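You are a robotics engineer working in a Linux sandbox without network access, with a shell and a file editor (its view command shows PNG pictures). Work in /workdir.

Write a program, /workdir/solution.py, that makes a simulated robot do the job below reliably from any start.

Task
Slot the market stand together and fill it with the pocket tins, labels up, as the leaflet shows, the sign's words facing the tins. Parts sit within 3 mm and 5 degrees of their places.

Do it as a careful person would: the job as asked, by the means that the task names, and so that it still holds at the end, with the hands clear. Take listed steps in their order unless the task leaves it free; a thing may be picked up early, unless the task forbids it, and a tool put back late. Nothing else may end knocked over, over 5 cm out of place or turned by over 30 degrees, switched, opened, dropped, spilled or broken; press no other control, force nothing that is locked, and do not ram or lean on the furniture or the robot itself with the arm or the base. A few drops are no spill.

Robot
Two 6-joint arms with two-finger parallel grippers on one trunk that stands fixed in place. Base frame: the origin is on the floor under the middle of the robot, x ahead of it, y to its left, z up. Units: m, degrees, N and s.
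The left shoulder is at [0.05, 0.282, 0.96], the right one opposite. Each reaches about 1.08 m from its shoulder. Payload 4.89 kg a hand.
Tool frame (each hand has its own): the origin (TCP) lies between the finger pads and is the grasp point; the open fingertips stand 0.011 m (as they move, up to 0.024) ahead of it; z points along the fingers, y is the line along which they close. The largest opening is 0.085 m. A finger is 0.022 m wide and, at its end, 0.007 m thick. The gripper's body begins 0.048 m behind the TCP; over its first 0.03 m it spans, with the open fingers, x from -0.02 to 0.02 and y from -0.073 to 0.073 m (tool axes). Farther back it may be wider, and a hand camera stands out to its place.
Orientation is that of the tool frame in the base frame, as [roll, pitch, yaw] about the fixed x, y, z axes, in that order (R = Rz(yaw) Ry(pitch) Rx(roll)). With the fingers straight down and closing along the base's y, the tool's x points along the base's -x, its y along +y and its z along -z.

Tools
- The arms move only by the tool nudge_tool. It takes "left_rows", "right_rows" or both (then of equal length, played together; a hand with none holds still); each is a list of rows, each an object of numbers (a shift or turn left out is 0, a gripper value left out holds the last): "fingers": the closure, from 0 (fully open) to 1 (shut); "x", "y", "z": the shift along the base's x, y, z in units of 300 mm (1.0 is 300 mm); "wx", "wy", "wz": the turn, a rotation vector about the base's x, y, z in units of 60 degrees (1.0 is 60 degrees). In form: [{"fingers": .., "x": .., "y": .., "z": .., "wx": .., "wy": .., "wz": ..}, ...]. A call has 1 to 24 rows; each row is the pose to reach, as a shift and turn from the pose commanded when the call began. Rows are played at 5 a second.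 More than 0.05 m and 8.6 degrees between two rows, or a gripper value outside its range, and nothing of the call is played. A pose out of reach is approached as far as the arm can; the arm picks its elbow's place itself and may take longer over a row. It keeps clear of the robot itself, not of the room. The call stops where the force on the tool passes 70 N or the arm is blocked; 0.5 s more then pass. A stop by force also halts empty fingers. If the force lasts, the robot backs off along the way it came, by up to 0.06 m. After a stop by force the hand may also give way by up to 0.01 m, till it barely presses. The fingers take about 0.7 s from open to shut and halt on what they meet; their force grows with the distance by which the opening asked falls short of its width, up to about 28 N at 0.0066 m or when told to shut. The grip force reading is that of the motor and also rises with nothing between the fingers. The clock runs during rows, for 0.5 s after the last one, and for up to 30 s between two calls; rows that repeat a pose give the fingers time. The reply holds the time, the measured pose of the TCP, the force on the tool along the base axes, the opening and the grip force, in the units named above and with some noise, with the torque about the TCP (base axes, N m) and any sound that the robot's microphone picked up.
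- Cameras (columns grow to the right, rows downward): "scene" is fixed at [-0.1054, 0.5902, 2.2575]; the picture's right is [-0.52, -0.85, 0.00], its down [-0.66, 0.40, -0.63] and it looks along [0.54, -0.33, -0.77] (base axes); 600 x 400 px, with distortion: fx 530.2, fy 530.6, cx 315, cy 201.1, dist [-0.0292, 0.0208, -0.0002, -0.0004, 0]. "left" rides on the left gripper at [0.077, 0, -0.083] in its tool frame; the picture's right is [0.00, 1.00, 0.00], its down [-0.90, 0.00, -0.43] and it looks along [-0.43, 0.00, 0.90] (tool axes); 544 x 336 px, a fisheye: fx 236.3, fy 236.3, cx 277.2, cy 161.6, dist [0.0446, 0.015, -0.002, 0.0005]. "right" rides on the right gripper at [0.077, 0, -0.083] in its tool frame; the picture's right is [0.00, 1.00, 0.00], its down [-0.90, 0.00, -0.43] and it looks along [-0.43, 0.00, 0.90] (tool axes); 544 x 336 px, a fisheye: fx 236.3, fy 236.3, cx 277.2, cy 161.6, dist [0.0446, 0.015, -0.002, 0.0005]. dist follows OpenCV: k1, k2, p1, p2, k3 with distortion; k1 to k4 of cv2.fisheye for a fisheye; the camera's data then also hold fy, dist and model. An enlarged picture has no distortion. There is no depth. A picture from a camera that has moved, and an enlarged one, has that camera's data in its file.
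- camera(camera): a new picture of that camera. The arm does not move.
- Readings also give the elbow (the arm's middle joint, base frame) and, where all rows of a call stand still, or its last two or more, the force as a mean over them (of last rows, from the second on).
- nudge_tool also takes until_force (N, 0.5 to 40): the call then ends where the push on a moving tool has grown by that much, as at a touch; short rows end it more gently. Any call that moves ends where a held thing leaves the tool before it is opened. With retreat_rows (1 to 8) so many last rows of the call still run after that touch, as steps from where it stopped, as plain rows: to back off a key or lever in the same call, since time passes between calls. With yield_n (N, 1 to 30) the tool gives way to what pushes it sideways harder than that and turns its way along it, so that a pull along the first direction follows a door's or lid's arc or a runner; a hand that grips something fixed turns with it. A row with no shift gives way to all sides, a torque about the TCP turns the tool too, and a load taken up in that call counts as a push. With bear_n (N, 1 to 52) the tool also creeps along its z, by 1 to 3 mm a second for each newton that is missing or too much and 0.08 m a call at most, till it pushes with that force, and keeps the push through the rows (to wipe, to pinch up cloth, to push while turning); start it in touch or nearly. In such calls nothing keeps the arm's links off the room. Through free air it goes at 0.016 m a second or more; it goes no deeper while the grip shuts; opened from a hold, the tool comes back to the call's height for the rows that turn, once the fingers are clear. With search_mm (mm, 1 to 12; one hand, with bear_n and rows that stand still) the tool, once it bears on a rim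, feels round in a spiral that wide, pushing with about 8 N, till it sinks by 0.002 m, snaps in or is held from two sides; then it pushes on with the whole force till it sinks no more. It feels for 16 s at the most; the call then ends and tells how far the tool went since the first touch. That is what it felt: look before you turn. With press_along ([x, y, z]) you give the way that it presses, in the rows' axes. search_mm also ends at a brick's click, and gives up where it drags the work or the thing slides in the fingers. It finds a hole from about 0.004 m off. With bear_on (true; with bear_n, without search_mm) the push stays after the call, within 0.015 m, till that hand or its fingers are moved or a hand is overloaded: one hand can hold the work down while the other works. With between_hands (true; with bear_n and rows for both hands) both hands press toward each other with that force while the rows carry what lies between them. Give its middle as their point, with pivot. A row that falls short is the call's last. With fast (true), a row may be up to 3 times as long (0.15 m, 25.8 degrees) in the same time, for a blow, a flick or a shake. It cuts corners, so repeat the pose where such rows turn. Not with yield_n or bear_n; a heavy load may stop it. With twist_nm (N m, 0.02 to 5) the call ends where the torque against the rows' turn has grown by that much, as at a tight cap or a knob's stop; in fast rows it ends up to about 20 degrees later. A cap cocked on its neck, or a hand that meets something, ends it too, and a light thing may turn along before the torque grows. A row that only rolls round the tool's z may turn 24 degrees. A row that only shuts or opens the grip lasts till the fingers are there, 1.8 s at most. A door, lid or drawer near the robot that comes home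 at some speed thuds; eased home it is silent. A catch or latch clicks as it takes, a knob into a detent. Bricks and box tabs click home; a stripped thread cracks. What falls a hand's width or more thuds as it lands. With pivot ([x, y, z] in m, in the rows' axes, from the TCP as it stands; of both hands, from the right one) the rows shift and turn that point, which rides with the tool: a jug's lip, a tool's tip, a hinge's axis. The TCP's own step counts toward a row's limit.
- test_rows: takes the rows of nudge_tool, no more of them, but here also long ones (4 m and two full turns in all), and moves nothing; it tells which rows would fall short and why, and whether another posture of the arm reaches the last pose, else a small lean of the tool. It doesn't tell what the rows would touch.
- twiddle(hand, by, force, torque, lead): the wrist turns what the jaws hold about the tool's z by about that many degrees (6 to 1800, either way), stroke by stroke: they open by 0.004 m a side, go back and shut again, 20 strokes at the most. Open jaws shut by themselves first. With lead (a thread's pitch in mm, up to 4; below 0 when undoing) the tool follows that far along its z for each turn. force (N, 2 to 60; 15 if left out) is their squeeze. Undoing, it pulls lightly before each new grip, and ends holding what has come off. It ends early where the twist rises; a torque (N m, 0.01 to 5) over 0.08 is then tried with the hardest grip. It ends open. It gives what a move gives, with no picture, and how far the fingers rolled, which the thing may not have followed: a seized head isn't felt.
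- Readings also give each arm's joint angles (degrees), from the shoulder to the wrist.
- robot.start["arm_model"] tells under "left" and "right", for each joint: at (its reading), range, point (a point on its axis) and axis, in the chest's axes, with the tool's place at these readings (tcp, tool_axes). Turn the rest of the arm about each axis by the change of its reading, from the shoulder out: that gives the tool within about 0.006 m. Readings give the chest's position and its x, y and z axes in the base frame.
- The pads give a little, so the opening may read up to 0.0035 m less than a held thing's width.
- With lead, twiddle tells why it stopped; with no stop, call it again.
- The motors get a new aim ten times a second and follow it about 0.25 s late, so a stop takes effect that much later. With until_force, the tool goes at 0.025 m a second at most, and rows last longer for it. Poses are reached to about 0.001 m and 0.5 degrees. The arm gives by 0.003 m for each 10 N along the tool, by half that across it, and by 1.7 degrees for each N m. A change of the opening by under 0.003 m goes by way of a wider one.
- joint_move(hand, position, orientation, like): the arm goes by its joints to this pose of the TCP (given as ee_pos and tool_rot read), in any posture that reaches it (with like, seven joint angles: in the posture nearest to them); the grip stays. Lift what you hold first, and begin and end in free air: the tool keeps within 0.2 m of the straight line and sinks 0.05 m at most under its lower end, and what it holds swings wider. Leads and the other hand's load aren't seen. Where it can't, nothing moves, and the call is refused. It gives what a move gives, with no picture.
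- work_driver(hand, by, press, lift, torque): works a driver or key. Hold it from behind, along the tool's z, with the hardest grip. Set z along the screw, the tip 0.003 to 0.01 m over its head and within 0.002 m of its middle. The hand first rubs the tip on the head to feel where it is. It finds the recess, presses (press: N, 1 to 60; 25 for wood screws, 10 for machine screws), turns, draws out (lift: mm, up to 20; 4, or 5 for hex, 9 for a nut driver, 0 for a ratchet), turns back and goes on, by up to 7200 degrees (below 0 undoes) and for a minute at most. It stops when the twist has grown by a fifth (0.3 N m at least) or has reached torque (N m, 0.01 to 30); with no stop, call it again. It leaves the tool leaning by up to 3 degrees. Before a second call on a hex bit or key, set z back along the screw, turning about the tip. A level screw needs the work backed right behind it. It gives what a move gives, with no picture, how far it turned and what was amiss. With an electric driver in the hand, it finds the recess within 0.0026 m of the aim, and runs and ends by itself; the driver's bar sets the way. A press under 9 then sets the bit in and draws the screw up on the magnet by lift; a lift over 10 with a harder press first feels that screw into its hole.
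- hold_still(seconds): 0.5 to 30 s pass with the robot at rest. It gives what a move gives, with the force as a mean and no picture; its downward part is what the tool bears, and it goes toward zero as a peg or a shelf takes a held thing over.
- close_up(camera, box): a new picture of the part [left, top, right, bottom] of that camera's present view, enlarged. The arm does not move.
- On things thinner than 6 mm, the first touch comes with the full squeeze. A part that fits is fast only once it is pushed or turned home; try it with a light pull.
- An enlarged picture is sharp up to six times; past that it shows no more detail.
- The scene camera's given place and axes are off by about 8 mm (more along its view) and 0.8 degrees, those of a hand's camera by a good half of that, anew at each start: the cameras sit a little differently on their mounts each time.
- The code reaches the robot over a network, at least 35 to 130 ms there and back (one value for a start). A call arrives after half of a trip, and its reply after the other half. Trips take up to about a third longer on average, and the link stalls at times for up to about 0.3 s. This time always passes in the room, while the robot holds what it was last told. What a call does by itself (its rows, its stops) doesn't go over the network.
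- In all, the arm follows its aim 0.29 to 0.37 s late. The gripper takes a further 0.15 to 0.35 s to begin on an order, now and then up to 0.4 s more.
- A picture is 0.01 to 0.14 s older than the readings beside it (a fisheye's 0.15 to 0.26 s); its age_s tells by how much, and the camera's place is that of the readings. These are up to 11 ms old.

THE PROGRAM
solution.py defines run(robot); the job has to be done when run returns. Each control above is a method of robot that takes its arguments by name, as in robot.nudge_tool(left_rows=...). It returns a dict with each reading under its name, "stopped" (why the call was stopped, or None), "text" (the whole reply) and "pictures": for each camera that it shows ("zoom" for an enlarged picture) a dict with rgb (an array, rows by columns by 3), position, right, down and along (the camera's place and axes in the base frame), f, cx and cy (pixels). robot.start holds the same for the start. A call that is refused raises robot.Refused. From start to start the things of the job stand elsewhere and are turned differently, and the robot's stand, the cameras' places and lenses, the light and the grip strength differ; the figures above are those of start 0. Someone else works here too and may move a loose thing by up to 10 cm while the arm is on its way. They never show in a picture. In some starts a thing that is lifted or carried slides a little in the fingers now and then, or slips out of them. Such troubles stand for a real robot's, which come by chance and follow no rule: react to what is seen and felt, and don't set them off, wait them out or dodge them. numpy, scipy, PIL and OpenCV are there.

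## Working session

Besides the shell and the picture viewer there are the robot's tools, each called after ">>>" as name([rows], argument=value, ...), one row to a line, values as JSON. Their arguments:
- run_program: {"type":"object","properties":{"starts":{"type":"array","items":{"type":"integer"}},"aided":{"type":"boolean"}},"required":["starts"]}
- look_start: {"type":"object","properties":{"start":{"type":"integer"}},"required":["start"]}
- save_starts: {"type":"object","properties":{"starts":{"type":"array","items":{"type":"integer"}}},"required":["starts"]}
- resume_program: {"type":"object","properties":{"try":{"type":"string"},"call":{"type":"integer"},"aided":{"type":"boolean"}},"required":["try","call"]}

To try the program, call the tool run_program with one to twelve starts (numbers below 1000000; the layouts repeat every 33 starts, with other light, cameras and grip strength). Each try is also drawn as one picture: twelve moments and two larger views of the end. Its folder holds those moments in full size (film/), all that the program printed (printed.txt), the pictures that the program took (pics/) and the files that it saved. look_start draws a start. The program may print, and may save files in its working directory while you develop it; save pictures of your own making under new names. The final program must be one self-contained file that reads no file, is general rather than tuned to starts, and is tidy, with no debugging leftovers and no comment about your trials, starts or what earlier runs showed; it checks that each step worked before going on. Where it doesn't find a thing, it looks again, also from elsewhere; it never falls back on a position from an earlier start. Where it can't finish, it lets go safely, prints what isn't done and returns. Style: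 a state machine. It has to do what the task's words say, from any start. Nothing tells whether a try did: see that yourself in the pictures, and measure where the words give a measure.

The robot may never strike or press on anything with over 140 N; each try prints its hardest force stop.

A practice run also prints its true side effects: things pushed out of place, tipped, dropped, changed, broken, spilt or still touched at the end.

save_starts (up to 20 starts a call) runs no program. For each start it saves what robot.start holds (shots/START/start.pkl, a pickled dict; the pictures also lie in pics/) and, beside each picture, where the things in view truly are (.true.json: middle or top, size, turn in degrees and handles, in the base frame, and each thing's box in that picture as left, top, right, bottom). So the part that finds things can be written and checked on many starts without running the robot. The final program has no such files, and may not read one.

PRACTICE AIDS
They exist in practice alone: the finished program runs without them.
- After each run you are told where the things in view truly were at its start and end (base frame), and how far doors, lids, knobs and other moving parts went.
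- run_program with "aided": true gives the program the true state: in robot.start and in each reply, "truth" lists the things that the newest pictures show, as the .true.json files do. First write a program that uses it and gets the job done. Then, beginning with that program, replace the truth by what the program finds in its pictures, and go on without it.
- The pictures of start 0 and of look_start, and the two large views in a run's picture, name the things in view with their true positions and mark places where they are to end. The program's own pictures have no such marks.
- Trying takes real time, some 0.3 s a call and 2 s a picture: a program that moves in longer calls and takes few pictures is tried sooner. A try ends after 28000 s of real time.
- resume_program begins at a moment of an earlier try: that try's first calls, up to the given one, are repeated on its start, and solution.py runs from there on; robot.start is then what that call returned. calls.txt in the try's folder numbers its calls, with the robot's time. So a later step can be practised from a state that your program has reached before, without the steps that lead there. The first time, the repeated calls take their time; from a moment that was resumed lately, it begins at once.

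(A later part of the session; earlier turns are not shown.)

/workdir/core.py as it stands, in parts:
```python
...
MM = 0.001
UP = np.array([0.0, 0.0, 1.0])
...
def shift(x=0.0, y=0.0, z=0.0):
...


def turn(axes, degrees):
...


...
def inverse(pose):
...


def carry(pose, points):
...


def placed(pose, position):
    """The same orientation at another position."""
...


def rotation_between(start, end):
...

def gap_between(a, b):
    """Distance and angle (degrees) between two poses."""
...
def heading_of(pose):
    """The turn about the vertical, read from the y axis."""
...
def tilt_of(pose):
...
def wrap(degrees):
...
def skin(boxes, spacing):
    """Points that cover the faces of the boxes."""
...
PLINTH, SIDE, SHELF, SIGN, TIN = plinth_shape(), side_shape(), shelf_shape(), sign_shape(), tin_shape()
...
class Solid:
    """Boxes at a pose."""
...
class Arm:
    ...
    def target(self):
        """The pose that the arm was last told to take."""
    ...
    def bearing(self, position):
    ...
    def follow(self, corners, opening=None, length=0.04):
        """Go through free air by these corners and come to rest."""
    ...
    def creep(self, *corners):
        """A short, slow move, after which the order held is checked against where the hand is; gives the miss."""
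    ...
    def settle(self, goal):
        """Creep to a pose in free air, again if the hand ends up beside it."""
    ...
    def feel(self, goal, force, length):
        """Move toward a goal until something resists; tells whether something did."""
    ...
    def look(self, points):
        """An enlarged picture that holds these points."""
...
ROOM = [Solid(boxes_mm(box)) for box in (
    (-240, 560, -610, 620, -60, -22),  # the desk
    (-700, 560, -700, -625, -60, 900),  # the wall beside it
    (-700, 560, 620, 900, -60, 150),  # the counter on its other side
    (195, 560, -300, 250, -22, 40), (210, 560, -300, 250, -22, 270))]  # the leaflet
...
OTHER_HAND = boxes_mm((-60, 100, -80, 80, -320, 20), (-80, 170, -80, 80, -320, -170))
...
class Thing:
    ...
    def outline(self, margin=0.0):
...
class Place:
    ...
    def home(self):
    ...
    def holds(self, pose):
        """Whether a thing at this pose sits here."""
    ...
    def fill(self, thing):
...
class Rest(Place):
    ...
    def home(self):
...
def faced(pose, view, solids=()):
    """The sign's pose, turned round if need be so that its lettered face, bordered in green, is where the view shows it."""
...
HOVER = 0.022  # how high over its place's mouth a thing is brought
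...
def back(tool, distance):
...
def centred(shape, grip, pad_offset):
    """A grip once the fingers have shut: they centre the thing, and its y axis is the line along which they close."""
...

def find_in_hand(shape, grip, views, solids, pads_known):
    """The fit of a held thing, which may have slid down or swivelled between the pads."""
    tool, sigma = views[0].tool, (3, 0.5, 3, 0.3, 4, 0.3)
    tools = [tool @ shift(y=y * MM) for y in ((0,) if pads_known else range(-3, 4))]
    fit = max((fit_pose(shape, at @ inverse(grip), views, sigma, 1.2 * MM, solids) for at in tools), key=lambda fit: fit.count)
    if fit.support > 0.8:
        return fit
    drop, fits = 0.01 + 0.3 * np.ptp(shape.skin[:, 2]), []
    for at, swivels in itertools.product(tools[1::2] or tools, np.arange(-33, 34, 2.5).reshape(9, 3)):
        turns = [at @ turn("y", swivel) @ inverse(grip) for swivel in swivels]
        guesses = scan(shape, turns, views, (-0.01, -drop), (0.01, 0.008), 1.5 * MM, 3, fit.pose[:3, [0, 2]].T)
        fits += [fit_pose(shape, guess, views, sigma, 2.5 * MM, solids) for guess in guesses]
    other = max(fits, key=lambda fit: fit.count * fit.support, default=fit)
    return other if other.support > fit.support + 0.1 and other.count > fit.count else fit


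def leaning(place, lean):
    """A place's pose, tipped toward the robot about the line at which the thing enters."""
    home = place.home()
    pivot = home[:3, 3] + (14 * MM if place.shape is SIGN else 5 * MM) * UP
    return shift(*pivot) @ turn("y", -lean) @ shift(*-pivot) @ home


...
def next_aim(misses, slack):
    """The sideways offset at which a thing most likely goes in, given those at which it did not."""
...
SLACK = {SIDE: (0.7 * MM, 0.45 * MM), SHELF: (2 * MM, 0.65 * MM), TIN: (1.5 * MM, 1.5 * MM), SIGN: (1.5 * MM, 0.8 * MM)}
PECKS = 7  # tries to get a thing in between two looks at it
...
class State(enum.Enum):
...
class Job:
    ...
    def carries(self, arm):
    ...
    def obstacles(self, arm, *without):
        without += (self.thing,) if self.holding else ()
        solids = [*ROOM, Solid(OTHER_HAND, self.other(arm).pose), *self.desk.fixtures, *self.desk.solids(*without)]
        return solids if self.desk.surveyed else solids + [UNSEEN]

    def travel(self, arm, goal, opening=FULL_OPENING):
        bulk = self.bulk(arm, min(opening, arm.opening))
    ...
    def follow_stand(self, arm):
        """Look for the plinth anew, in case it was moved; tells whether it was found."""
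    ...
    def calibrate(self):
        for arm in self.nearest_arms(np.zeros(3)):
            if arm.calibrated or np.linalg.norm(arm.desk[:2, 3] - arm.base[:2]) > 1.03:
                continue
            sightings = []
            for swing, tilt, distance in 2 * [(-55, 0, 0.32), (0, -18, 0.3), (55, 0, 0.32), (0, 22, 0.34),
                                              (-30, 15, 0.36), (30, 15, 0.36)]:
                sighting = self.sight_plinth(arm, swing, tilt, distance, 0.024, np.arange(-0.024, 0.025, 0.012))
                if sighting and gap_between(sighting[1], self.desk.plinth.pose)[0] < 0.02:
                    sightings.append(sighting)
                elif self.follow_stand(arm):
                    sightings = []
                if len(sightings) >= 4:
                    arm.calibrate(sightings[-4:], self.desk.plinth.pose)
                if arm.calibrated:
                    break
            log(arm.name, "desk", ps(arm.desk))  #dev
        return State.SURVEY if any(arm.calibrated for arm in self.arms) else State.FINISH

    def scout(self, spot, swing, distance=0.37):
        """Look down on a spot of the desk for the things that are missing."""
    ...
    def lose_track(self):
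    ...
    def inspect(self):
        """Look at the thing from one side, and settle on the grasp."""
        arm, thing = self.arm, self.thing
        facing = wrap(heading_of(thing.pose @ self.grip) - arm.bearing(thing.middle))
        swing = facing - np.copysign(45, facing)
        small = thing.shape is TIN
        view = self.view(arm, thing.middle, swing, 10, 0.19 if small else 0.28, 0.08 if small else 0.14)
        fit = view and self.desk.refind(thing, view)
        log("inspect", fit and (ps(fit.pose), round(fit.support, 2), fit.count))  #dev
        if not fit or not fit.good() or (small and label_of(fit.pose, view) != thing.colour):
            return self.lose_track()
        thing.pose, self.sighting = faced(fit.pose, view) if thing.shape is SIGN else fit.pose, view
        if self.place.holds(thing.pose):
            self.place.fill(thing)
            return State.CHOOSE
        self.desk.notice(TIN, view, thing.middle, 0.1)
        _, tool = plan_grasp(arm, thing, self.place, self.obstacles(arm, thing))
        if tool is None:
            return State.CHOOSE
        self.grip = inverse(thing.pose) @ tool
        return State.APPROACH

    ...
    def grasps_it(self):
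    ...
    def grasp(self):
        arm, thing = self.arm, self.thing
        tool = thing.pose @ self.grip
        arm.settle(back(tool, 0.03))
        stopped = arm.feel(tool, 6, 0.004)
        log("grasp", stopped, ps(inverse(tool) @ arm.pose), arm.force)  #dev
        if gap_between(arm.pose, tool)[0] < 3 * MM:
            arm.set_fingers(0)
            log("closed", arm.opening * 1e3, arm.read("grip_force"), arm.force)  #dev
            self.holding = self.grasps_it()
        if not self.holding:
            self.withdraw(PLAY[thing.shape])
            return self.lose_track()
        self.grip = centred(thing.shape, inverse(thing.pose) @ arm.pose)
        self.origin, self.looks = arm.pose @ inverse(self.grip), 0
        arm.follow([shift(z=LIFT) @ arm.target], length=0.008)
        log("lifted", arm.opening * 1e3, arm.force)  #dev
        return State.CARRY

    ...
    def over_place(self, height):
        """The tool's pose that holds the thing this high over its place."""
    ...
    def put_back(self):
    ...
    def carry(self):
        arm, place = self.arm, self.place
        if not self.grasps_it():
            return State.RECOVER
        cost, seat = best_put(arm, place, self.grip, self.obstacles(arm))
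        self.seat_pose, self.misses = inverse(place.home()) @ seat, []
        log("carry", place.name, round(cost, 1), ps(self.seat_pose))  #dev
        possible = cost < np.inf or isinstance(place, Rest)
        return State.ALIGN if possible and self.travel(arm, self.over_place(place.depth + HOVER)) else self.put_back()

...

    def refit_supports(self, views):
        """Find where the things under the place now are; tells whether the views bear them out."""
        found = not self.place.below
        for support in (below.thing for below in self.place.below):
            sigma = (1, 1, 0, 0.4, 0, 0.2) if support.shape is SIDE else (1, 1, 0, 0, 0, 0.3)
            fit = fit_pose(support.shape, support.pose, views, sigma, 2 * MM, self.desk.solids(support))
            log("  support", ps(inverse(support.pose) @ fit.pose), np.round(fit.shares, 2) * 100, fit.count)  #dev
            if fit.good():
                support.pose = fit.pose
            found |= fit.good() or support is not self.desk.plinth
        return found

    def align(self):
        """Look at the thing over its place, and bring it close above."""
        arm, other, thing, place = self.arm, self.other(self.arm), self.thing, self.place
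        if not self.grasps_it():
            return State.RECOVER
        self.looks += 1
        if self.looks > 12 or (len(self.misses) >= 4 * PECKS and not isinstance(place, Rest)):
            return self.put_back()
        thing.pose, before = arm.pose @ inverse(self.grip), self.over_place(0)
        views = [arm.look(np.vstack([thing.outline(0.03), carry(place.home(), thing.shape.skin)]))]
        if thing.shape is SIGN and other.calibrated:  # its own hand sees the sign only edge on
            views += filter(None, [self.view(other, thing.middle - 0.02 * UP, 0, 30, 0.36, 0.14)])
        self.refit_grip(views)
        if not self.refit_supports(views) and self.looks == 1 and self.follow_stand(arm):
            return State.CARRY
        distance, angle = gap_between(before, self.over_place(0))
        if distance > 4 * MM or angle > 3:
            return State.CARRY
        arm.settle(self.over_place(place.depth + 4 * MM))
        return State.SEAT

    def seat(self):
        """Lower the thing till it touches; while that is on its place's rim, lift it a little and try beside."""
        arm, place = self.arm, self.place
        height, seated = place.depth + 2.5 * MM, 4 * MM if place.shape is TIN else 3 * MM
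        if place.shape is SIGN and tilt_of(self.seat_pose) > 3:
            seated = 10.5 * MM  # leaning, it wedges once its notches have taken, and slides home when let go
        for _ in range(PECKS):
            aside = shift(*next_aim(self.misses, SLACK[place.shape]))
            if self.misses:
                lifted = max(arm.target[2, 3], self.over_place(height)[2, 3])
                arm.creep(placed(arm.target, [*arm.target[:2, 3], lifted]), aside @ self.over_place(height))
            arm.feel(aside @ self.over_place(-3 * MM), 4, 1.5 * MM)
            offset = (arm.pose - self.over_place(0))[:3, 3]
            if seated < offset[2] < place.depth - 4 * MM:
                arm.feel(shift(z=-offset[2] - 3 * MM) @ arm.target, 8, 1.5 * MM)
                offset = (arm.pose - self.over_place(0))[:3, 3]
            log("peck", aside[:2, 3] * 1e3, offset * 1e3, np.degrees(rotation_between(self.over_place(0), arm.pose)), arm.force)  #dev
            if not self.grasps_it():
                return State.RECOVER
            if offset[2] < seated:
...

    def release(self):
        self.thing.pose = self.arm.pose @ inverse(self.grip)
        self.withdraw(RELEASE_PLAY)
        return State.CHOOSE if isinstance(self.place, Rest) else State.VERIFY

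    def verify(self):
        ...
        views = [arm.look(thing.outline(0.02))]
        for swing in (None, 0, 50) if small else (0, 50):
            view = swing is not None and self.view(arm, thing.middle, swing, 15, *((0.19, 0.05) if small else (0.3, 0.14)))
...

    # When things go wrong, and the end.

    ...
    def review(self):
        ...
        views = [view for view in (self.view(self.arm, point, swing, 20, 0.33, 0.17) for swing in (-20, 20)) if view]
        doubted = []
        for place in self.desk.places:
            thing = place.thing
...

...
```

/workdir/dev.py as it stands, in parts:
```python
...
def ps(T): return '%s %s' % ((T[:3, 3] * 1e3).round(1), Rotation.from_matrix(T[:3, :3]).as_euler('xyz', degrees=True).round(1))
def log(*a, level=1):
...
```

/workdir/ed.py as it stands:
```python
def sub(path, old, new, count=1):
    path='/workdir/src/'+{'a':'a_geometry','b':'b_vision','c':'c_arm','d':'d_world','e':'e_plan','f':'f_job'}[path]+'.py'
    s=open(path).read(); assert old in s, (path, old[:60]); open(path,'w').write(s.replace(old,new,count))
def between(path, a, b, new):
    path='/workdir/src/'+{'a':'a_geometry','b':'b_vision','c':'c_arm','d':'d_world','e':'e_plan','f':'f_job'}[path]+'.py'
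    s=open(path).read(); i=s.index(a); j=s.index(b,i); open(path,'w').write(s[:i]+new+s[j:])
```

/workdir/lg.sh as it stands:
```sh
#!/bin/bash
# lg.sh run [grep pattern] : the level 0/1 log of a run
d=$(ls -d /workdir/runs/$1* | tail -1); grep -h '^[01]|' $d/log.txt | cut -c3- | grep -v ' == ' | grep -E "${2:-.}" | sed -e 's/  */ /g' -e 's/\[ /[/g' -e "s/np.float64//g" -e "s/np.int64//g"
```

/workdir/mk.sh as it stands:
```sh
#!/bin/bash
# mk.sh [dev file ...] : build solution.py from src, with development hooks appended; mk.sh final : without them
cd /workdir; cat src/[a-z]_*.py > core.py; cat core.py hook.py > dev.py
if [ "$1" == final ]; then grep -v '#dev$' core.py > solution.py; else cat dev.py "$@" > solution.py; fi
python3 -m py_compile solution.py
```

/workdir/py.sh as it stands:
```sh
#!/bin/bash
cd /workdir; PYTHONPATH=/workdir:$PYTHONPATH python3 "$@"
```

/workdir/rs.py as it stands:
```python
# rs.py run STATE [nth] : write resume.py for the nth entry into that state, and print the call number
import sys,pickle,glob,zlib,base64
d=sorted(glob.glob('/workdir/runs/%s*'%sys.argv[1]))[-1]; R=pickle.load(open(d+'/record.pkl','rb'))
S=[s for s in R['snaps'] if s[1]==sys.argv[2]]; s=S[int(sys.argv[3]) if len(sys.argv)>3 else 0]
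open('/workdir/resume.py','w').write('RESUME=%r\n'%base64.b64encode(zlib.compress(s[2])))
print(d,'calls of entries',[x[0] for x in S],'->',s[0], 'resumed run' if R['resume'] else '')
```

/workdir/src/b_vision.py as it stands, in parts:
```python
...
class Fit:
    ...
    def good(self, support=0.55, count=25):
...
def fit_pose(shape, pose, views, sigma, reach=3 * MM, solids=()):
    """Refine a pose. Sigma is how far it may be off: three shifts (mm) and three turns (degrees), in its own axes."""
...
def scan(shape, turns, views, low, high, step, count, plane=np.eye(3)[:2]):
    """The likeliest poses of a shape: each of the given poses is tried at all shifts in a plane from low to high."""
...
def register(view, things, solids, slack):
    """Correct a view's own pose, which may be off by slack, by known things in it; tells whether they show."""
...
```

View /workdir/pics/m.png

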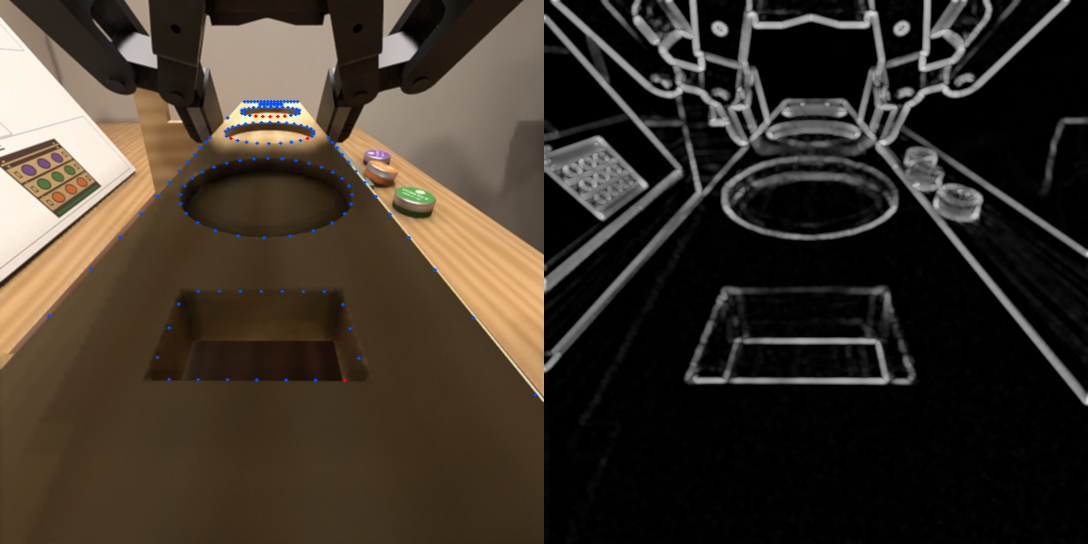

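```bash
cd /workdir; cat > /tmp/e.py <<'E'
from ed import *
between('e','def find_in_hand(','def leaning','''def find_in_hand(shape, grip, views, solids, pads_known):
    """The fit of a held thing, which may have slid down or swivelled between the pads; the holding hand's view is first."""
    tool, sigma = views[0].tool, (3, 0.5, 3, 0.3, 4, 0.3)
    tools = [tool @ shift(y=y * MM) for y in ((0,) if pads_known else range(-3, 4))]
    fit = max((fit_pose(shape, at @ inverse(grip), views, sigma, 1.2 * MM, solids) for at in tools), key=lambda fit: fit.count)
    if fit.support > 0.78:
        return fit
    drop, fits = 0.01 + 0.3 * np.ptp(shape.skin[:, 2]), []
    for at, swivels in itertools.product(tools[1::2] or tools, np.arange(-32.5, 33, 2.5).reshape(9, 3)):
        turns = [at @ turn("y", swivel) @ inverse(grip) for swivel in swivels]
        for guess in scan(shape, turns, views[-1:], (-0.01, -drop), (0.01, 0.008), 1.5 * MM, 2, fit.pose[:3, [0, 2]].T):
            guess = fit_pose(shape, guess, views[-1:], sigma, 2.5 * MM, solids).pose
            fits.append(fit_pose(shape, guess, views, sigma, 1.2 * MM, solids))
    other = max(fits, key=lambda fit: fit.count * fit.support, default=fit)
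    return other if other.support > fit.support + 0.1 and other.count > fit.count else fit


''')
sub('f','''        solids = [*ROOM, Solid(OTHER_HAND, self.other(arm).pose), *self.desk.fixtures, *self.desk.solids(*without)]
''','''        solids = [*ROOM, Solid(OTHER_HAND, self.other(arm).pose), *self.desk.fixtures, *self.desk.solids(*without)]
        if self.carries(self.other(arm)):
            solids += [*self.other(arm).solids, self.thing.solid]
''')
sub('f','''            log(arm.name, "desk", ps(arm.desk))  #dev
''','''            log(arm.name, "desk", ps(arm.desk))  #dev
            if arm.calibrated and not self.other(arm).calibrated:
                self.other(arm).desk = arm.desk
''')
sub('f','''        thing.pose, self.sighting = faced(fit.pose, view) if thing.shape is SIGN else fit.pose, view
''','''        thing.pose, self.sighting = faced(fit.pose, view, self.desk.solids(thing)) if thing.shape is SIGN else fit.pose, view
''')
sub('f','''        tool = thing.pose @ self.grip
        arm.settle(back(tool, 0.03))''','''        tool = thing.pose @ self.grip @ shift(y=-(arm.pad_offset or 0))
        arm.settle(back(tool, 0.03))''')
sub('f','centred(thing.shape, inverse(thing.pose) @ arm.pose)','centred(thing.shape, inverse(thing.pose) @ arm.pose, arm.pad_offset or 0)')
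between('f','''        possible = cost < np.inf''','''    def refit_supports''','''        heights = place.depth + HOVER + np.array([0] if place.shape is TIN else [0.012, 0])
        if (cost < np.inf or isinstance(place, Rest)) and any(self.travel(arm, self.over_place(h)) for h in heights):
            return State.ALIGN
        return self.put_back()

    def second_view(self):
        """The other hand's view of the held thing and its place, as a list of one or none."""
        other, middle = self.other(self.arm), self.thing.middle - 0.025 * UP
        across = wrap(2 * (heading_of(self.thing.pose) + 90 - other.bearing(middle))) / 2
        view = self.view(other, middle, np.clip(0.6 * across, -40, 40), 25, 0.42, 0.17)
        solids = [*self.desk.solids(), *self.arm.solids]
        supports = [below.thing for below in self.place.below]
        if view and register(view, self.desk.stand, solids, 0.004 if other.calibrated else 0.02):
            register(view, supports, solids, 0.002)
            return [view]
        return []

    def refit_grip(self, view):
        """Find how the thing lies between the pads; its own hand sees a side or the sign only edge on."""
        arm, thing = self.arm, self.thing
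        solids, known = self.desk.solids(thing), arm.pad_offset is not None
        fit = None if thing.shape in (SIDE, SIGN) else find_in_hand(thing.shape, self.grip, [view], solids, known)
        if not fit or (thing.shape is SHELF and fit.support < 0.78):
            fit = find_in_hand(thing.shape, self.grip, [view, *self.second_view()], solids + arm.solids[:1], known)
        distance, angle = gap_between(fit.pose, view.tool @ inverse(self.grip))
        log("in hand", ps(self.grip @ inverse(view.tool) @ fit.pose), np.round(fit.shares, 2) * 100, fit.count)  #dev
        if fit.good(0.65, 20):
            arm.pad_offset = (inverse(view.tool) @ fit.pose)[1, 3]
            if thing.shape is TIN and distance < 3 * MM and angle < 5:
                self.grip = centred(TIN, self.grip, arm.pad_offset)
            else:
                self.grip, thing.pose = inverse(fit.pose) @ view.tool, fit.pose

''')
between('f','''    def align(self)''','''    def release(self)''','''    def align(self):
        """Look at the thing over its place, and bring it straight above."""
        arm, thing, place = self.arm, self.thing, self.place
        if not self.grasps_it():
            return State.RECOVER
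        self.looks += 1
        if self.looks > 9 or (len(self.misses) >= 3 * PECKS and not isinstance(place, Rest)):
            return self.put_back()
        thing.pose, before = arm.pose @ inverse(self.grip), self.over_place(0)
        view = arm.look(np.vstack([thing.outline(0.03), carry(place.home(), thing.shape.skin)]))
        if not self.refit_supports([view]) and self.looks == 1 and self.follow_stand(arm):
            return State.CARRY
        self.refit_grip(view)
        distance, angle = gap_between(before, self.over_place(0))
        if distance > 8 * MM or angle > 6:
            return State.CARRY
        arm.settle(self.over_place(place.depth + HOVER / 2))
        return State.SEAT

    def seat(self):
        """Lower the thing till it touches; while that is on its place's rim, lift it a little and try beside."""
        arm, place, slack = self.arm, self.place, SLACK[self.place.shape]
        height, seated = place.depth + HOVER / 2, 4 * MM if place.shape is TIN else 3 * MM
        if place.shape is SIGN and tilt_of(self.seat_pose) > 3:
            seated = 10.5 * MM  # leaning, it wedges once its notches have taken, and slides home when let go
        for _ in range(PECKS):
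            aside = shift(*next_aim(self.misses, slack))
            if self.misses:
                lifted = max(arm.target[2, 3], self.over_place(height)[2, 3])
                arm.creep(placed(arm.target, [*arm.target[:2, 3], lifted]), aside @ self.over_place(height))
            arm.feel(aside @ self.over_place(-3 * MM), 4, 1.5 * MM)
            offset = (arm.pose - self.over_place(0))[:3, 3]
            partly_in = seated < offset[2] < place.depth - 4 * MM
            if partly_in:
                arm.feel(shift(z=-offset[2] - 3 * MM) @ arm.target, 8, 1.5 * MM)
                offset = (arm.pose - self.over_place(0))[:3, 3]
            log("peck", aside[:2, 3] * 1e3, offset * 1e3, np.degrees(rotation_between(self.over_place(0), arm.pose)), arm.force)  #dev
            if not self.grasps_it():
                return State.RECOVER
            if offset[2] < seated:
                return State.RELEASE
            self.misses.append(offset[:2])
            height, on_rim = offset[2] + 2.5 * MM, abs(offset[2] - place.depth) < 4 * MM
            if partly_in and place.shape is SIGN:
                slack = (5 * MM, slack[1])  # the forks hold it, and only its notches have to be found
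            elif not on_rim:
                break  # it has swivelled or slid in the fingers
        if on_rim and place.shape in (TIN, SHELF) and (len(self.misses) > PECKS or isinstance(place, Rest)):
            return State.RELEASE  # it lies steady where it is, and can be taken up again
        arm.follow([shift(z=max(place.depth - offset[2], 0) + HOVER / 2) @ arm.target], length=0.008)
        return State.ALIGN

''')
between('f','''        for swing in (None, 0, 50) if small''','''    # When things go wrong''','''        for swing in (None, 0, 50, -50) if small else (0, 50, -50):
            view = swing is not None and self.view(arm, thing.middle, swing, 15, *((0.19, 0.05) if small else (0.3, 0.14)))
            views = views[-1:] + [view] if view else views
            fits = [fit_pose(thing.shape, guess, views, (3, 3, 3, 5, 5, 0 if small else 2), 4 * MM, solids) for guess in guesses]
            fit = max(fits, key=lambda fit: fit.count)
            pose = faced(fit.pose, views[-1], solids) if thing.shape is SIGN else fit.pose
            log("verify", ps(inverse(place.home()) @ pose), np.round(fit.shares, 2) * 100, fit.count)  #dev
            if fit.good(0.5) and place.holds(pose):
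                thing.pose = pose
                place.fill(thing)
                return State.CHOOSE
        if not fit.good(0.5):
            return self.lose_track()
        thing.pose = pose
        return State.CHOOSE

''')
sub('f','''        doubted = []
''','''        views = [view for view in views if register(view, self.desk.stand, self.desk.solids(), 0.004)]
        doubted = []
''')
E
./py.sh /tmp/e.py; ./mk.sh; ./py.sh rs.py 015_start3 ALIGN 0; ./py.sh rs.py 015_start14 ALIGN 14
```

```text
/workdir/runs/015_start3 calls of entries [40, 42, 59, 84, 103, 123, 125, 143, 159, 206, 224] -> 40 
/workdir/runs/015_start14 calls of entries [29, 52, 70, 87, 105, 122, 137, 153, 182, 214, 233, 248, 263, 279, 295, 318, 341, 364, 388, 390, 413] -> 295 
```

>>> run_program(starts=[3,14,22,38,41,34])

```text
start 3: the program ran to its end; ended at 685 s after 321 calls; force stops 0; side effects: none; picture: runs/016_start3/film.png
truly, at the start (base frame, m): stand plinth middle [0.838, 0.002, 0.751], turned -90.0 degrees; stepped side middle [0.837, -0.357, 0.825], turned -90.0 degrees; stepped side middle [0.837, -0.409, 0.825], turned -90.0 degrees; tin shelf middle [0.807, 0.401, 0.762], turned 8.0 degrees; calendula pocket tin middle [0.767, -0.298, 0.758], turned 128.0 degrees; calendula pocket tin middle [0.658, -0.23, 0.749], turned -57.0 degrees; calendula pocket tin middle [0.913, -0.179, 0.758], turned -16.0 degrees; tin shelf middle [0.817, 0.324, 0.762], turned 8.0 degrees; comfrey pocket tin middle [0.67, 0.004, 0.749], turned -175.0 degrees; comfrey pocket tin middle [0.681, -0.124, 0.749], turned 177.0 degrees; comfrey pocket tin middle [0.913, -0.239, 0.758], turned 84.0 degrees; tin shelf middle [0.827, 0.246, 0.762], turned 8.0 degrees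; lavender pocket tin middle [0.765, -0.208, 0.758], turned -112.0 degrees; lavender pocket tin middle [0.657, -0.342, 0.749], turned 27.0 degrees; lavender pocket tin middle [0.913, -0.299, 0.758], turned -176.0 degrees; green sign middle [0.836, 0.177, 0.78], turned 8.0 degrees
truly, at the end (base frame, m): stand plinth middle [0.838, 0.002, 0.751], turned -90.0 degrees; stepped side middle [0.845, -0.096, 0.824], turned -90.0 degrees; stepped side middle [0.846, 0.1, 0.824], turned -90.0 degrees; tin shelf middle [0.774, 0.003, 0.787], turned -90.0 degrees; calendula pocket tin middle [0.774, 0.004, 0.797], turned 127.0 degrees; calendula pocket tin middle [0.774, 0.064, 0.797], turned -42.0 degrees; calendula pocket tin middle [0.773, -0.057, 0.797], turned -46.0 degrees; tin shelf middle [0.833, 0.001, 0.817], turned -90.0 degrees; comfrey pocket tin middle [0.834, 0.001, 0.827], turned -175.0 degrees; comfrey pocket tin middle [0.834, 0.062, 0.827], turned 177.0 degrees; comfrey pocket tin middle [0.832, -0.058, 0.827], turned 71.0 degrees; tin shelf middle [0.891, 0.001, 0.847], turned -90.0 degrees; lavender pocket tin middle [0.891, 0.001, 0.857], turned -96.0 degrees; lavender pocket tin middle [0.891, 0.061, 0.857], turned 40.0 degrees; lavender pocket tin middle [0.891, -0.06, 0.857], turned 169.0 degrees; green sign middle [0.933, 0.001, 0.899], turned -90.0 degrees
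The stand is assembled and filled.
321 685s cpu 98 s

start 14: the program ran to its end; ended at 539 s after 253 calls; force stops 0; side effects: none; picture: runs/016_start14/film.png
truly, at the start (base frame, m): stand plinth middle [0.629, -0.556, 0.751], turned -135.0 degrees; stepped side middle [0.364, -0.824, 0.825], turned -135.0 degrees; stepped side middle [0.327, -0.861, 0.825], turned -135.0 degrees; tin shelf middle [0.894, -0.271, 0.762], turned -44.0 degrees; calendula pocket tin middle [0.445, -0.738, 0.758], turned -135.0 degrees; calendula pocket tin middle [0.279, -0.691, 0.754], turned 10.0 degrees; calendula pocket tin middle [0.474, -0.688, 0.758], turned -55.0 degrees; tin shelf middle [0.841, -0.328, 0.762], turned -44.0 degrees; comfrey pocket tin middle [0.31, -0.61, 0.749], turned -151.0 degrees; comfrey pocket tin middle [0.384, -0.538, 0.749], turned 170.0 degrees; comfrey pocket tin middle [0.501, -0.794, 0.758], turned 39.0 degrees; tin shelf middle [0.787, -0.384, 0.762], turned -44.0 degrees; lavender pocket tin middle [0.445, -0.613, 0.758], turned 177.0 degrees; lavender pocket tin middle [0.379, -0.649, 0.758], turned 131.0 degrees; lavender pocket tin middle [0.459, -0.837, 0.758], turned 139.0 degrees; green sign middle [0.738, -0.435, 0.78], turned -44.0 degrees
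truly, at the end (base frame, m): stand plinth middle [0.629, -0.556, 0.751], turned -135.0 degrees; stepped side middle [0.703, -0.491, 0.824], turned -135.0 degrees; stepped side middle [0.565, -0.63, 0.824], turned -135.0 degrees; tin shelf middle [0.584, -0.51, 0.787], turned 45.0 degrees; calendula pocket tin middle [0.54, -0.553, 0.797], turned -76.0 degrees; calendula pocket tin middle [0.278, -0.695, 0.755], turned 17.0 degrees; calendula pocket tin middle [0.583, -0.51, 0.797], turned -40.0 degrees; tin shelf middle [0.625, -0.551, 0.817], turned 45.0 degrees; comfrey pocket tin middle [0.31, -0.61, 0.749], turned -151.0 degrees; comfrey pocket tin middle [0.384, -0.538, 0.749], turned 170.0 degrees; comfrey pocket tin middle [0.501, -0.794, 0.758], turned 39.0 degrees; tin shelf middle [0.666, -0.592, 0.847], turned 45.0 degrees; lavender pocket tin middle [0.445, -0.613, 0.758], turned 177.0 degrees; lavender pocket tin middle [0.379, -0.649, 0.758], turned 131.0 degrees; lavender pocket tin middle [0.459, -0.837, 0.758], turned 139.0 degrees; green sign middle [0.738, -0.435, 0.78], turned -44.0 degrees
Not done: calendula tin 3, comfrey tin 1, comfrey tin 2, comfrey tin 3, lavender tin 1, lavender tin 2, lavender tin 3, sign
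253 538s cpu 104 s

start 22: the program ran to its end; ended at 673 s after 314 calls; force stops 0; side effects: none; picture: runs/016_start22/film.png
truly, at the start (base frame, m): stand plinth middle [0.838, 0.002, 0.751], turned -90.0 degrees; stepped side middle [0.837, -0.368, 0.825], turned -90.0 degrees; stepped side middle [0.837, -0.42, 0.825], turned -90.0 degrees; tin shelf middle [0.828, 0.41, 0.762], turned 4.0 degrees; calendula pocket tin middle [0.655, -0.3, 0.749], turned 90.0 degrees; calendula pocket tin middle [0.841, -0.475, 0.749], turned 40.0 degrees; calendula pocket tin middle [0.913, -0.19, 0.758], turned -16.0 degrees; tin shelf middle [0.834, 0.332, 0.762], turned 4.0 degrees; comfrey pocket tin middle [0.662, -0.209, 0.749], turned -70.0 degrees; comfrey pocket tin middle [0.65, -0.135, 0.749], turned 31.0 degrees; comfrey pocket tin middle [0.913, -0.25, 0.758], turned 84.0 degrees; tin shelf middle [0.839, 0.254, 0.762], turned 4.0 degrees; lavender pocket tin middle [0.654, 0.049, 0.749], turned -123.0 degrees; lavender pocket tin middle [0.747, -0.181, 0.758], turned 2.0 degrees; lavender pocket tin middle [0.759, -0.313, 0.758], turned -100.0 degrees; green sign middle [0.844, 0.184, 0.78], turned 4.0 degrees
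truly, at the end (base frame, m): stand plinth middle [0.838, 0.002, 0.751], turned -90.0 degrees; stepped side middle [0.845, -0.096, 0.824], turned -90.0 degrees; stepped side middle [0.846, 0.1, 0.824], turned -90.0 degrees; tin shelf middle [0.775, 0.001, 0.787], turned -90.0 degrees; calendula pocket tin middle [0.775, 0.062, 0.797], turned 105.0 degrees; calendula pocket tin middle [0.776, 0.002, 0.797], turned 129.0 degrees; calendula pocket tin middle [0.774, -0.06, 0.797], turned -32.0 degrees; tin shelf middle [0.832, 0.001, 0.817], turned -90.0 degrees; comfrey pocket tin middle [0.833, 0.06, 0.827], turned -55.0 degrees; comfrey pocket tin middle [0.831, 0.0, 0.827], turned 31.0 degrees; comfrey pocket tin middle [0.832, -0.06, 0.827], turned 99.0 degrees; tin shelf middle [0.89, 0.001, 0.847], turned -91.0 degrees; lavender pocket tin middle [0.889, -0.06, 0.857], turned -169.0 degrees; lavender pocket tin middle [0.89, 0.0, 0.857], turned 17.0 degrees; lavender pocket tin middle [0.891, 0.061, 0.857], turned -70.0 degrees; green sign middle [0.932, 0.002, 0.899], turned -91.0 degrees
The stand is assembled and filled.
314 673s cpu 90 s

start 38: the program ran to its end; ended at 185 s after 89 calls; force stops 0; side effects: none; picture: runs/016_start38/film.png
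truly, at the start (base frame, m): stand plinth middle [0.662, 0.523, 0.751], turned -45.0 degrees; stepped side middle [0.923, 0.261, 0.825], turned -45.0 degrees; stepped side middle [0.96, 0.224, 0.825], turned -45.0 degrees; tin shelf middle [0.369, 0.785, 0.762], turned 44.0 degrees; calendula pocket tin middle [0.837, 0.342, 0.758], turned -45.0 degrees; calendula pocket tin middle [0.822, 0.243, 0.758], turned -8.0 degrees; calendula pocket tin middle [0.601, 0.335, 0.749], turned 86.0 degrees; tin shelf middle [0.423, 0.729, 0.762], turned 44.0 degrees; comfrey pocket tin middle [0.704, 0.216, 0.749], turned 100.0 degrees; comfrey pocket tin middle [0.795, 0.167, 0.754], turned 131.0 degrees; comfrey pocket tin middle [0.682, 0.294, 0.756], turned 161.0 degrees; tin shelf middle [0.478, 0.673, 0.762], turned 44.0 degrees; lavender pocket tin middle [0.794, 0.384, 0.758], turned 155.0 degrees; lavender pocket tin middle [0.78, 0.285, 0.758], turned -168.0 degrees; lavender pocket tin middle [0.936, 0.356, 0.758], turned -131.0 degrees; green sign middle [0.527, 0.623, 0.78], turned 44.0 degrees
truly, at the end (base frame, m): stand plinth middle [0.662, 0.523, 0.751], turned -45.0 degrees; stepped side middle [0.598, 0.598, 0.824], turned -45.0 degrees; stepped side middle [0.96, 0.224, 0.825], turned -45.0 degrees; tin shelf middle [0.369, 0.785, 0.762], turned 44.0 degrees; calendula pocket tin middle [0.837, 0.342, 0.758], turned -45.0 degrees; calendula pocket tin middle [0.822, 0.243, 0.758], turned -8.0 degrees; calendula pocket tin middle [0.601, 0.335, 0.749], turned 86.0 degrees; tin shelf middle [0.423, 0.729, 0.762], turned 44.0 degrees; comfrey pocket tin middle [0.704, 0.216, 0.749], turned 100.0 degrees; comfrey pocket tin middle [0.795, 0.167,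 0.754], turned 130.0 degrees; comfrey pocket tin middle [0.682, 0.294, 0.756], turned 161.0 degrees; tin shelf middle [0.478, 0.673, 0.762], turned 44.0 degrees; lavender pocket tin middle [0.794, 0.384, 0.758], turned 155.0 degrees; lavender pocket tin middle [0.78, 0.285, 0.758], turned -168.0 degrees; lavender pocket tin middle [0.936, 0.356, 0.758], turned -131.0 degrees; green sign middle [0.527, 0.623, 0.78], turned 44.0 degrees
Not done: left side, right side, lowest shelf, middle shelf, top shelf, calendula tin 1, calendula tin 2, calendula tin 3, comfrey tin 1, comfrey tin 2, comfrey tin 3, lavender tin 1, lavender tin 2, lavender tin 3, sign
89 185s cpu 43 s

start 41: the program ran to its end; ended at 1188 s after 592 calls; force stops 0; side effects: none; picture: runs/016_start41/film.png
truly, at the start (base frame, m): stand plinth middle [0.888, -0.048, 0.751], turned -90.0 degrees; stepped side middle [0.887, -0.418, 0.825], turned -90.0 degrees; stepped side middle [0.887, -0.47, 0.825], turned -90.0 degrees; tin shelf middle [0.878, 0.361, 0.762], turned -4.0 degrees; calendula pocket tin middle [0.883, -0.3, 0.758], turned -90.0 degrees; calendula pocket tin middle [0.69, -0.331, 0.749], turned -94.0 degrees; calendula pocket tin middle [0.706, -0.168, 0.749], turned 157.0 degrees; tin shelf middle [0.872, 0.283, 0.762], turned -4.0 degrees; comfrey pocket tin middle [0.806, -0.2, 0.756], turned 83.0 degrees; comfrey pocket tin middle [0.883, -0.36, 0.758], turned 47.0 degrees; comfrey pocket tin middle [0.694, 0.007, 0.749], turned -100.0 degrees; tin shelf middle [0.867, 0.206, 0.762], turned -4.0 degrees; lavender pocket tin middle [0.869, -0.238, 0.758], turned -83.0 degrees; lavender pocket tin middle [0.736, -0.259, 0.755], turned -120.0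 degrees; lavender pocket tin middle [0.803, -0.341, 0.758], turned -55.0 degrees; green sign middle [0.861, 0.136, 0.78], turned -4.0 degrees
truly, at the end (base frame, m): stand plinth middle [0.888, -0.048, 0.751], turned -90.0 degrees; stepped side middle [0.895, 0.05, 0.824], turned -90.0 degrees; stepped side middle [0.896, -0.146, 0.824], turned -90.0 degrees; tin shelf middle [0.825, -0.048, 0.787], turned -90.0 degrees; calendula pocket tin middle [0.824, -0.108, 0.797], turned -134.0 degrees; calendula pocket tin middle [0.825, -0.047, 0.797], turned -49.0 degrees; calendula pocket tin middle [0.824, 0.013, 0.797], turned 173.0 degrees; tin shelf middle [0.883, -0.048, 0.817], turned -90.0 degrees; comfrey pocket tin middle [0.882, -0.108, 0.827], turned 39.0 degrees; comfrey pocket tin middle [0.883, -0.047, 0.827], turned 62.0 degrees; comfrey pocket tin middle [0.882, 0.012, 0.827], turned -101.0 degrees; tin shelf middle [0.94, -0.048, 0.847], turned -90.0 degrees; lavender pocket tin middle [0.941, -0.109, 0.857], turned -83.0 degrees; lavender pocket tin middle [0.94, 0.011, 0.857], turned -105.0 degrees; lavender pocket tin middle [0.941, -0.048, 0.857], turned -25.0 degrees; green sign middle [0.982, -0.048, 0.899], turned -90.0 degrees
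The stand is assembled and filled.
592 1188s cpu 128 s

start 34: the program ran to its end; ended at 418 s after 234 calls; force stops 0; side effects: none; picture: runs/016_start34/film.png
truly, at the start (base frame, m): stand plinth middle [0.838, 0.002, 0.751], turned -90.0 degrees; stepped side middle [0.837, -0.368, 0.825], turned -90.0 degrees; stepped side middle [0.837, -0.42, 0.825], turned -90.0 degrees; tin shelf middle [0.815, 0.404, 0.762], turned 5.0 degrees; calendula pocket tin middle [1.01, -0.338, 0.749], turned 90.0 degrees; calendula pocket tin middle [0.753, -0.31, 0.758], turned -53.0 degrees; calendula pocket tin middle [0.913, -0.19, 0.758], turned -16.0 degrees; tin shelf middle [0.822, 0.327, 0.762], turned 5.0 degrees; comfrey pocket tin middle [0.683, -0.383, 0.754], turned 65.0 degrees; comfrey pocket tin middle [0.665, -0.313, 0.749], turned 136.0 degrees; comfrey pocket tin middle [0.685, -0.195, 0.755], turned 91.0 degrees; tin shelf middle [0.829, 0.249, 0.762], turned 5.0 degrees; lavender pocket tin middle [0.833, -0.19, 0.758], turned 110.0 degrees; lavender pocket tin middle [0.753, -0.25, 0.758], turned 147.0 degrees; lavender pocket tin middle [0.913, -0.31, 0.758], turned -176.0 degrees; green sign middle [0.835, 0.179, 0.78], turned 5.0 degrees
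truly, at the end (base frame, m): stand plinth middle [0.838, 0.002, 0.751], turned -90.0 degrees; stepped side middle [0.845, 0.1, 0.824], turned -90.0 degrees; stepped side middle [0.787, -0.186, 0.772], turned -72.0 degrees; tin shelf middle [0.815, 0.404, 0.762], turned 5.0 degrees; calendula pocket tin middle [1.01, -0.338, 0.749], turned 90.0 degrees; calendula pocket tin middle [0.753, -0.31, 0.758], turned -53.0 degrees; calendula pocket tin middle [0.915, -0.189, 0.758], turned -15.0 degrees; tin shelf middle [0.822, 0.327, 0.762], turned 5.0 degrees; comfrey pocket tin middle [0.683, -0.383, 0.754], turned 66.0 degrees; comfrey pocket tin middle [0.665, -0.313, 0.749], turned 136.0 degrees; comfrey pocket tin middle [0.685, -0.195, 0.755], turned 92.0 degrees; tin shelf middle [0.829, 0.249, 0.762], turned 5.0 degrees; lavender pocket tin middle [0.833, -0.193, 0.759], turned 110.0 degrees; lavender pocket tin middle [0.753, -0.25, 0.758], turned 147.0 degrees; lavender pocket tin middle [0.913, -0.31, 0.758], turned -176.0 degrees; green sign middle [0.835, 0.179, 0.78], turned 5.0 degrees
Not done: right side, lowest shelf, middle shelf, top shelf, calendula tin 1, calendula tin 2, calendula tin 3, comfrey tin 1, comfrey tin 2, comfrey tin 3, lavender tin 1, lavender tin 2, lavender tin 3, sign
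234 418s cpu 54 s
```

```bash
cd /workdir; python3 sm.py 016; echo; ./lg.sh 016_start38 . | sed -n '/side cost/,$p' | cut -c1-150 | head -50
```

```text
016_start14 pecks 11111110101010101010101 {'REVIEW': 0} 253 538s cpu 104 s
016_start22 pecks 111111111111111 {'SEARCH': 1, 'CHOOSE': 17} 314 673s cpu 90 s
     142 308s calendula tin 2 cost inf False
016_start3 pecks 511111111111213 {} 321 685s cpu 98 s
     182 387s in hand [-4.2 -0.3 3.3] [ 0. -2.2 0. ] [64.] 32
     246 511s in hand [ 0.1 0. -3.2] [-0. -0.9 0. ] [96.] 48
016_start34 pecks 001 {'SEARCH': 9, 'RECOVER': 1, 'CHOOSE': 11, 'ALIGN': 2, 'REVIEW': 0} 234 418s cpu 54 s
     39 94s HALTED stopped in row 21 (right hand): the held thing left the tool; the commanded pose is now the measured one
     61 144s in hand [ 1.1 -0.5 -29.5] [-0. -4.2 0.4] [83.] 297
     74 176s right side cost inf False
     93 203s right side cost inf False
     113 233s right side cost inf False
     133 264s right side cost inf False
     153 294s right side cost inf False
     173 324s right side cost inf False
     193 354s right side cost inf False
     213 384s right side cost inf False
016_start38 pecks (21)0 {'CHOOSE': 1, 'ALIGN': 4, 'REVIEW': 0} 89 185s cpu 43 s
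     69 139s in hand [-5.9 0.3 1.3] [ 0.2 0.8 -0.1] [51.] 123
016_start41 pecks 231401(11)111111111(21)2(21)1(18) {'SEARCH': 1, 'CHOOSE': 20, 'ALIGN': 29} 592 1188s cpu 128 s
     42 94s in hand [ 1.4 1.5 -6.4] [ 0.2 -2.5 -0.1] [87.] 297
     64 147s in hand [ 1.7 0.3 -5.3] [ 0. -2.3 -0.1] [80.] 273
     209 438s calendula tin 3 cost inf False
     302 620s in hand [-2.3 0.1 -4.4] [ 0. 2. -0.] [90.] 47

19 44s left side cost 4.3 ('left', '[3. -370.5 -13.5] [-0.2 0. -0. ]', '[26. 0. 82.] [180. 20. 180.]')
21 46s inspect ('[3.3 -369.8 -13.2] [-0. -0.2 -0.1]', (0.83), (327))
23 49s approach [3. -369.4 -12.4] [-0.2 -0.2 -0.3] [82. 90.] 527 [26. 0. 82.] [-180. 15. -180.]
25 54s grasp None [0.5 -0.5 -0.2] [-0.3 -0.1 -0. ] [0.4 0.2 -0.5]
26 56s closed 8.8 28.6 [0.3 1.1 0.1]
27 58s lifted 8.8 [-0.1 0.2 -1.6]
27 58s carry left side 0.3 [0. 0. 0.] [0. 0. 0.]
30 64s support [-0.9 1.7 -0. ] [0. 0. -0.1] [97.] 123
32 69s register [3.6 8.6 2.8] [-0.3 -0.1 0.9] 0.96 170
32 69s register [0. 0. -0.] [-0. -0. 0.] 0.96 185
32 69s in hand [-1.4 -0.9 0.5] [0. 0.6 0.1] [72.] 189
34 84s peck [0. 0.] [0.2 -0.3 14.9] [-0.1 0.3 -0. ] [0.4 0.1 -0.3]
36 87s peck [0. 0.2] [0.1 -0.1 14.8] [-0.1 0.3 -0. ] [-0.3 -0.6 1.2]
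38 91s peck [-0.2 0.4] [-0.2 0.2 14.8] [-0.1 -0.1 -0. ] [0.2 -0.4 0.3]
40 94s peck [0.2 0.6] [-0.2 0. 14.8] [-0.1 0. -0. ] [0.2 0.6 0.4]
42 97s peck [0.2 0.6] [-0. 0.2 14.8] [-0.1 0. -0. ] [-0.2 -0.5 -0.2]
44 100s peck [0.2 0.8] [0.3 0.8 14.9] [0. -0.2 -0. ] [-0.1 0.3 0.7]
46 104s peck [-0.6 -0.6] [-0.6 -0.8 14.1] [0. 0. -0.] [-0.6 0.3 -0.3]
48 105s support [0. 1. 0.] [-0. -0. -0.3] [85.] 94
50 106s register [1.5 1.3 6.3] [0.9 0.6 1.9] 0.84 136
50 106s register [-0. -0. 0.] [0. 0. 0.] 0.84 142
50 106s in hand [-1.5 0.2 0.8] [0.1 0.8 -0.1] [42.] 102
53 116s peck [1. 0.] [1. 0. 14.9] [0. -0.4 -0.2] [0.2 0.6 0.2]
55 120s peck [-0.8 0.4] [-0.8 0.7 15.1] [0. -0.3 -0.2] [0.4 -0.6 0.2]
57 123s peck [0.4 -0.8] [0.1 -0.3 14.8] [0. -0.1 0.3] [-0.2 1.3 0.4]
59 126s peck [0.4 -1. ] [0.2 -0.5 14.9] [0. -0.1 0.3] [-0.4 -0.2 -0.3]
61 129s peck [-1.2 0. ] [-1.3 0.9 14.8] [0. -0.3 -0.2] [-0.4 -0.4 0.8]
63 132s peck [-1.2 -0.2] [-1.5 -0.4 14.9] [0. -0.1 -0.2] [0. 0. 0.8]
65 136s peck [0.4 -1. ] [0.4 -0.9 14.8] [0. -0.5 -0.2] [0.1 -0.5 -0.6]
67 137s support [-0.4 0.5 0. ] [-0. 0. -0.1] [71.] 79
69 139s register [1.9 0.8 6.2] [0.8 0.6 1.9] 0.83 134
69 139s register [0. 0. -0.] [0. 0. 0.] 0.82 139
69 139s in hand [-5.9 0.3 1.3] [0.2 0.8 -0.1] [51.] 123
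72 148s peck [0.8 0.6] [0.4 0.8 15.2] [0. -0.3 -0.1] [-0.1 0.2 0.5]
74 152s peck [-1. 0.] [-1.3 0.3 15.1] [0. -0.3 -0.1] [-0.9 0.6 0.7]
76 155s peck [1.2 -0.4] [1.1 -0.2 15.1] [0. -0.4 -0.1] [1.8 0.2 0.8]
78 158s peck [1.2 0.6] [1.1 1. 15.1] [0. -0.4 -0.1] [0.2 -0.6 -0.4]
80 161s peck [-0.4 -1.2] [-0.7 -1.2 14.6] [0. -0.1 0.4] [0.3 -0.3 0.3]
82 165s peck [-0.2 1.2] [0.1 0.9 14.9] [0. -0.4 0.4] [0.9 -0.2 -0.5]
84 168s peck [1. -1.] [1.2 -0.8 15.1] [0. -0.4 -0.1] [1.4 -0.7 0.3]
85 169s carry rest inf [0. 0. 0.] [0. 0. 0.]
89 185s cpu 43 s
```

```bash
cd /workdir; ./lg.sh 016_start34 . | sed -n '/right side cost/,$p' | cut -c1-150 | head -24; echo; ./lg.sh 016_start14 . | sed -n '/tin 3 cost/,$p' | cut -c1-150 | head -24
```

```text
74 176s right side cost inf False
93 203s right side cost inf False
113 233s right side cost inf False
133 264s right side cost inf False
153 294s right side cost inf False
173 324s right side cost inf False
193 354s right side cost inf False
213 384s right side cost inf False
234 418s cpu 54 s

141 309s calendula tin 3 cost 2.0 ('right', '[-151.7 -345.4 -14.5] [-1.9 -6. 0.1]', '[2.5 1.4 31.4] [180. 15. 30.]')
143 314s inspect ('[-149.5 -344. -17.8] [-0.3 -16.6 0.3]', (1.0), (56))
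145 318s approach [-149.4 -343.8 -17.8] [-0.5 -16.3 0.3] [100. 100.] 113 [4.8 1.3 31.9] [180. 25. 15.]
147 322s grasp None [0.2 -0.6 0.2] [0.1 0.2 -0.1] [0.6 -0.6 0.2]
148 324s closed 40.300000000000004 43.2 [0.4 0.1 0.3]
149 326s lifted 40.300000000000004 [-0.4 -0.2 -0.6]
149 326s carry calendula tin 3 0.4 [0. 0. 0.] [0. 0. 30.]
149 326s carry rest 1.6 [0. 0. 0.] [0. 0. 0.]
151 332s in hand [-2. -0.1 -1. ] [0. -0.5 -0. ] [98.] 56
153 336s peck [0. 0.] [-0.2 -0.2 0.1] [-0. 0.1 0. ] [-0.4 0.2 0.5]
155 340s calendula tin 3 cost 3.2 ('right', '[-149.7 -343.6 -17.8] [4.7 15.5 -164. ]', '[-4.9 0. 31.9] [180. 25. 180.]')
157 342s inspect ('[-149.3 -344.1 -17.9] [4.9 15.7 -164. ]', (1.0), (57))
159 346s approach [-149.1 -343.7 -17.2] [5.2 15.5 -164. ] [100. 100.] 114 [-4.9 0. 31.9] [180. 25. 180.]
161 350s grasp None [-0. -0.3 0.6] [-0.3 -0.1 -0.1] [0.1 -0.7 0.3]
162 352s closed 39.9 43.8 [-0.6 -0.4 -0.1]
163 354s lifted 39.9 [-0.2 -0.2 0.5]
163 354s carry calendula tin 3 0.1 [0. 0. 0.] [0. 0. 30.]
163 354s carry rest 1.6 [0. 0. 0.] [0. 0. 0.]
165 359s in hand [-1.7 0. -1.3] [0.1 -0.2 -0. ] [100.] 57
167 364s peck [0. 0.] [0.2 -0.5 0.2] [-0. -0. -0.] [0.6 -0.1 -0.7]
169 367s calendula tin 3 cost 3.2 ('right', '[-148.9 -344. -17. ] [5.4 15.5 -163.8]', '[-4.9 0. 31.9] [180. 25. 180.]')
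171 370s inspect ('[-148.8 -344.8 -17.7] [5. 15.9 -163.8]', (1.0), (57))
173 373s approach [-148.7 -344.4 -17.1] [5. 15.9 -163.8] [100. 100.] 114 [-4.9 0. 31.9] [180. 25. 180.]
175 378s grasp None [-0.3 -0.3 0.5] [-0.1 -0.1 0.1] [0.8 0. 0. ]
```

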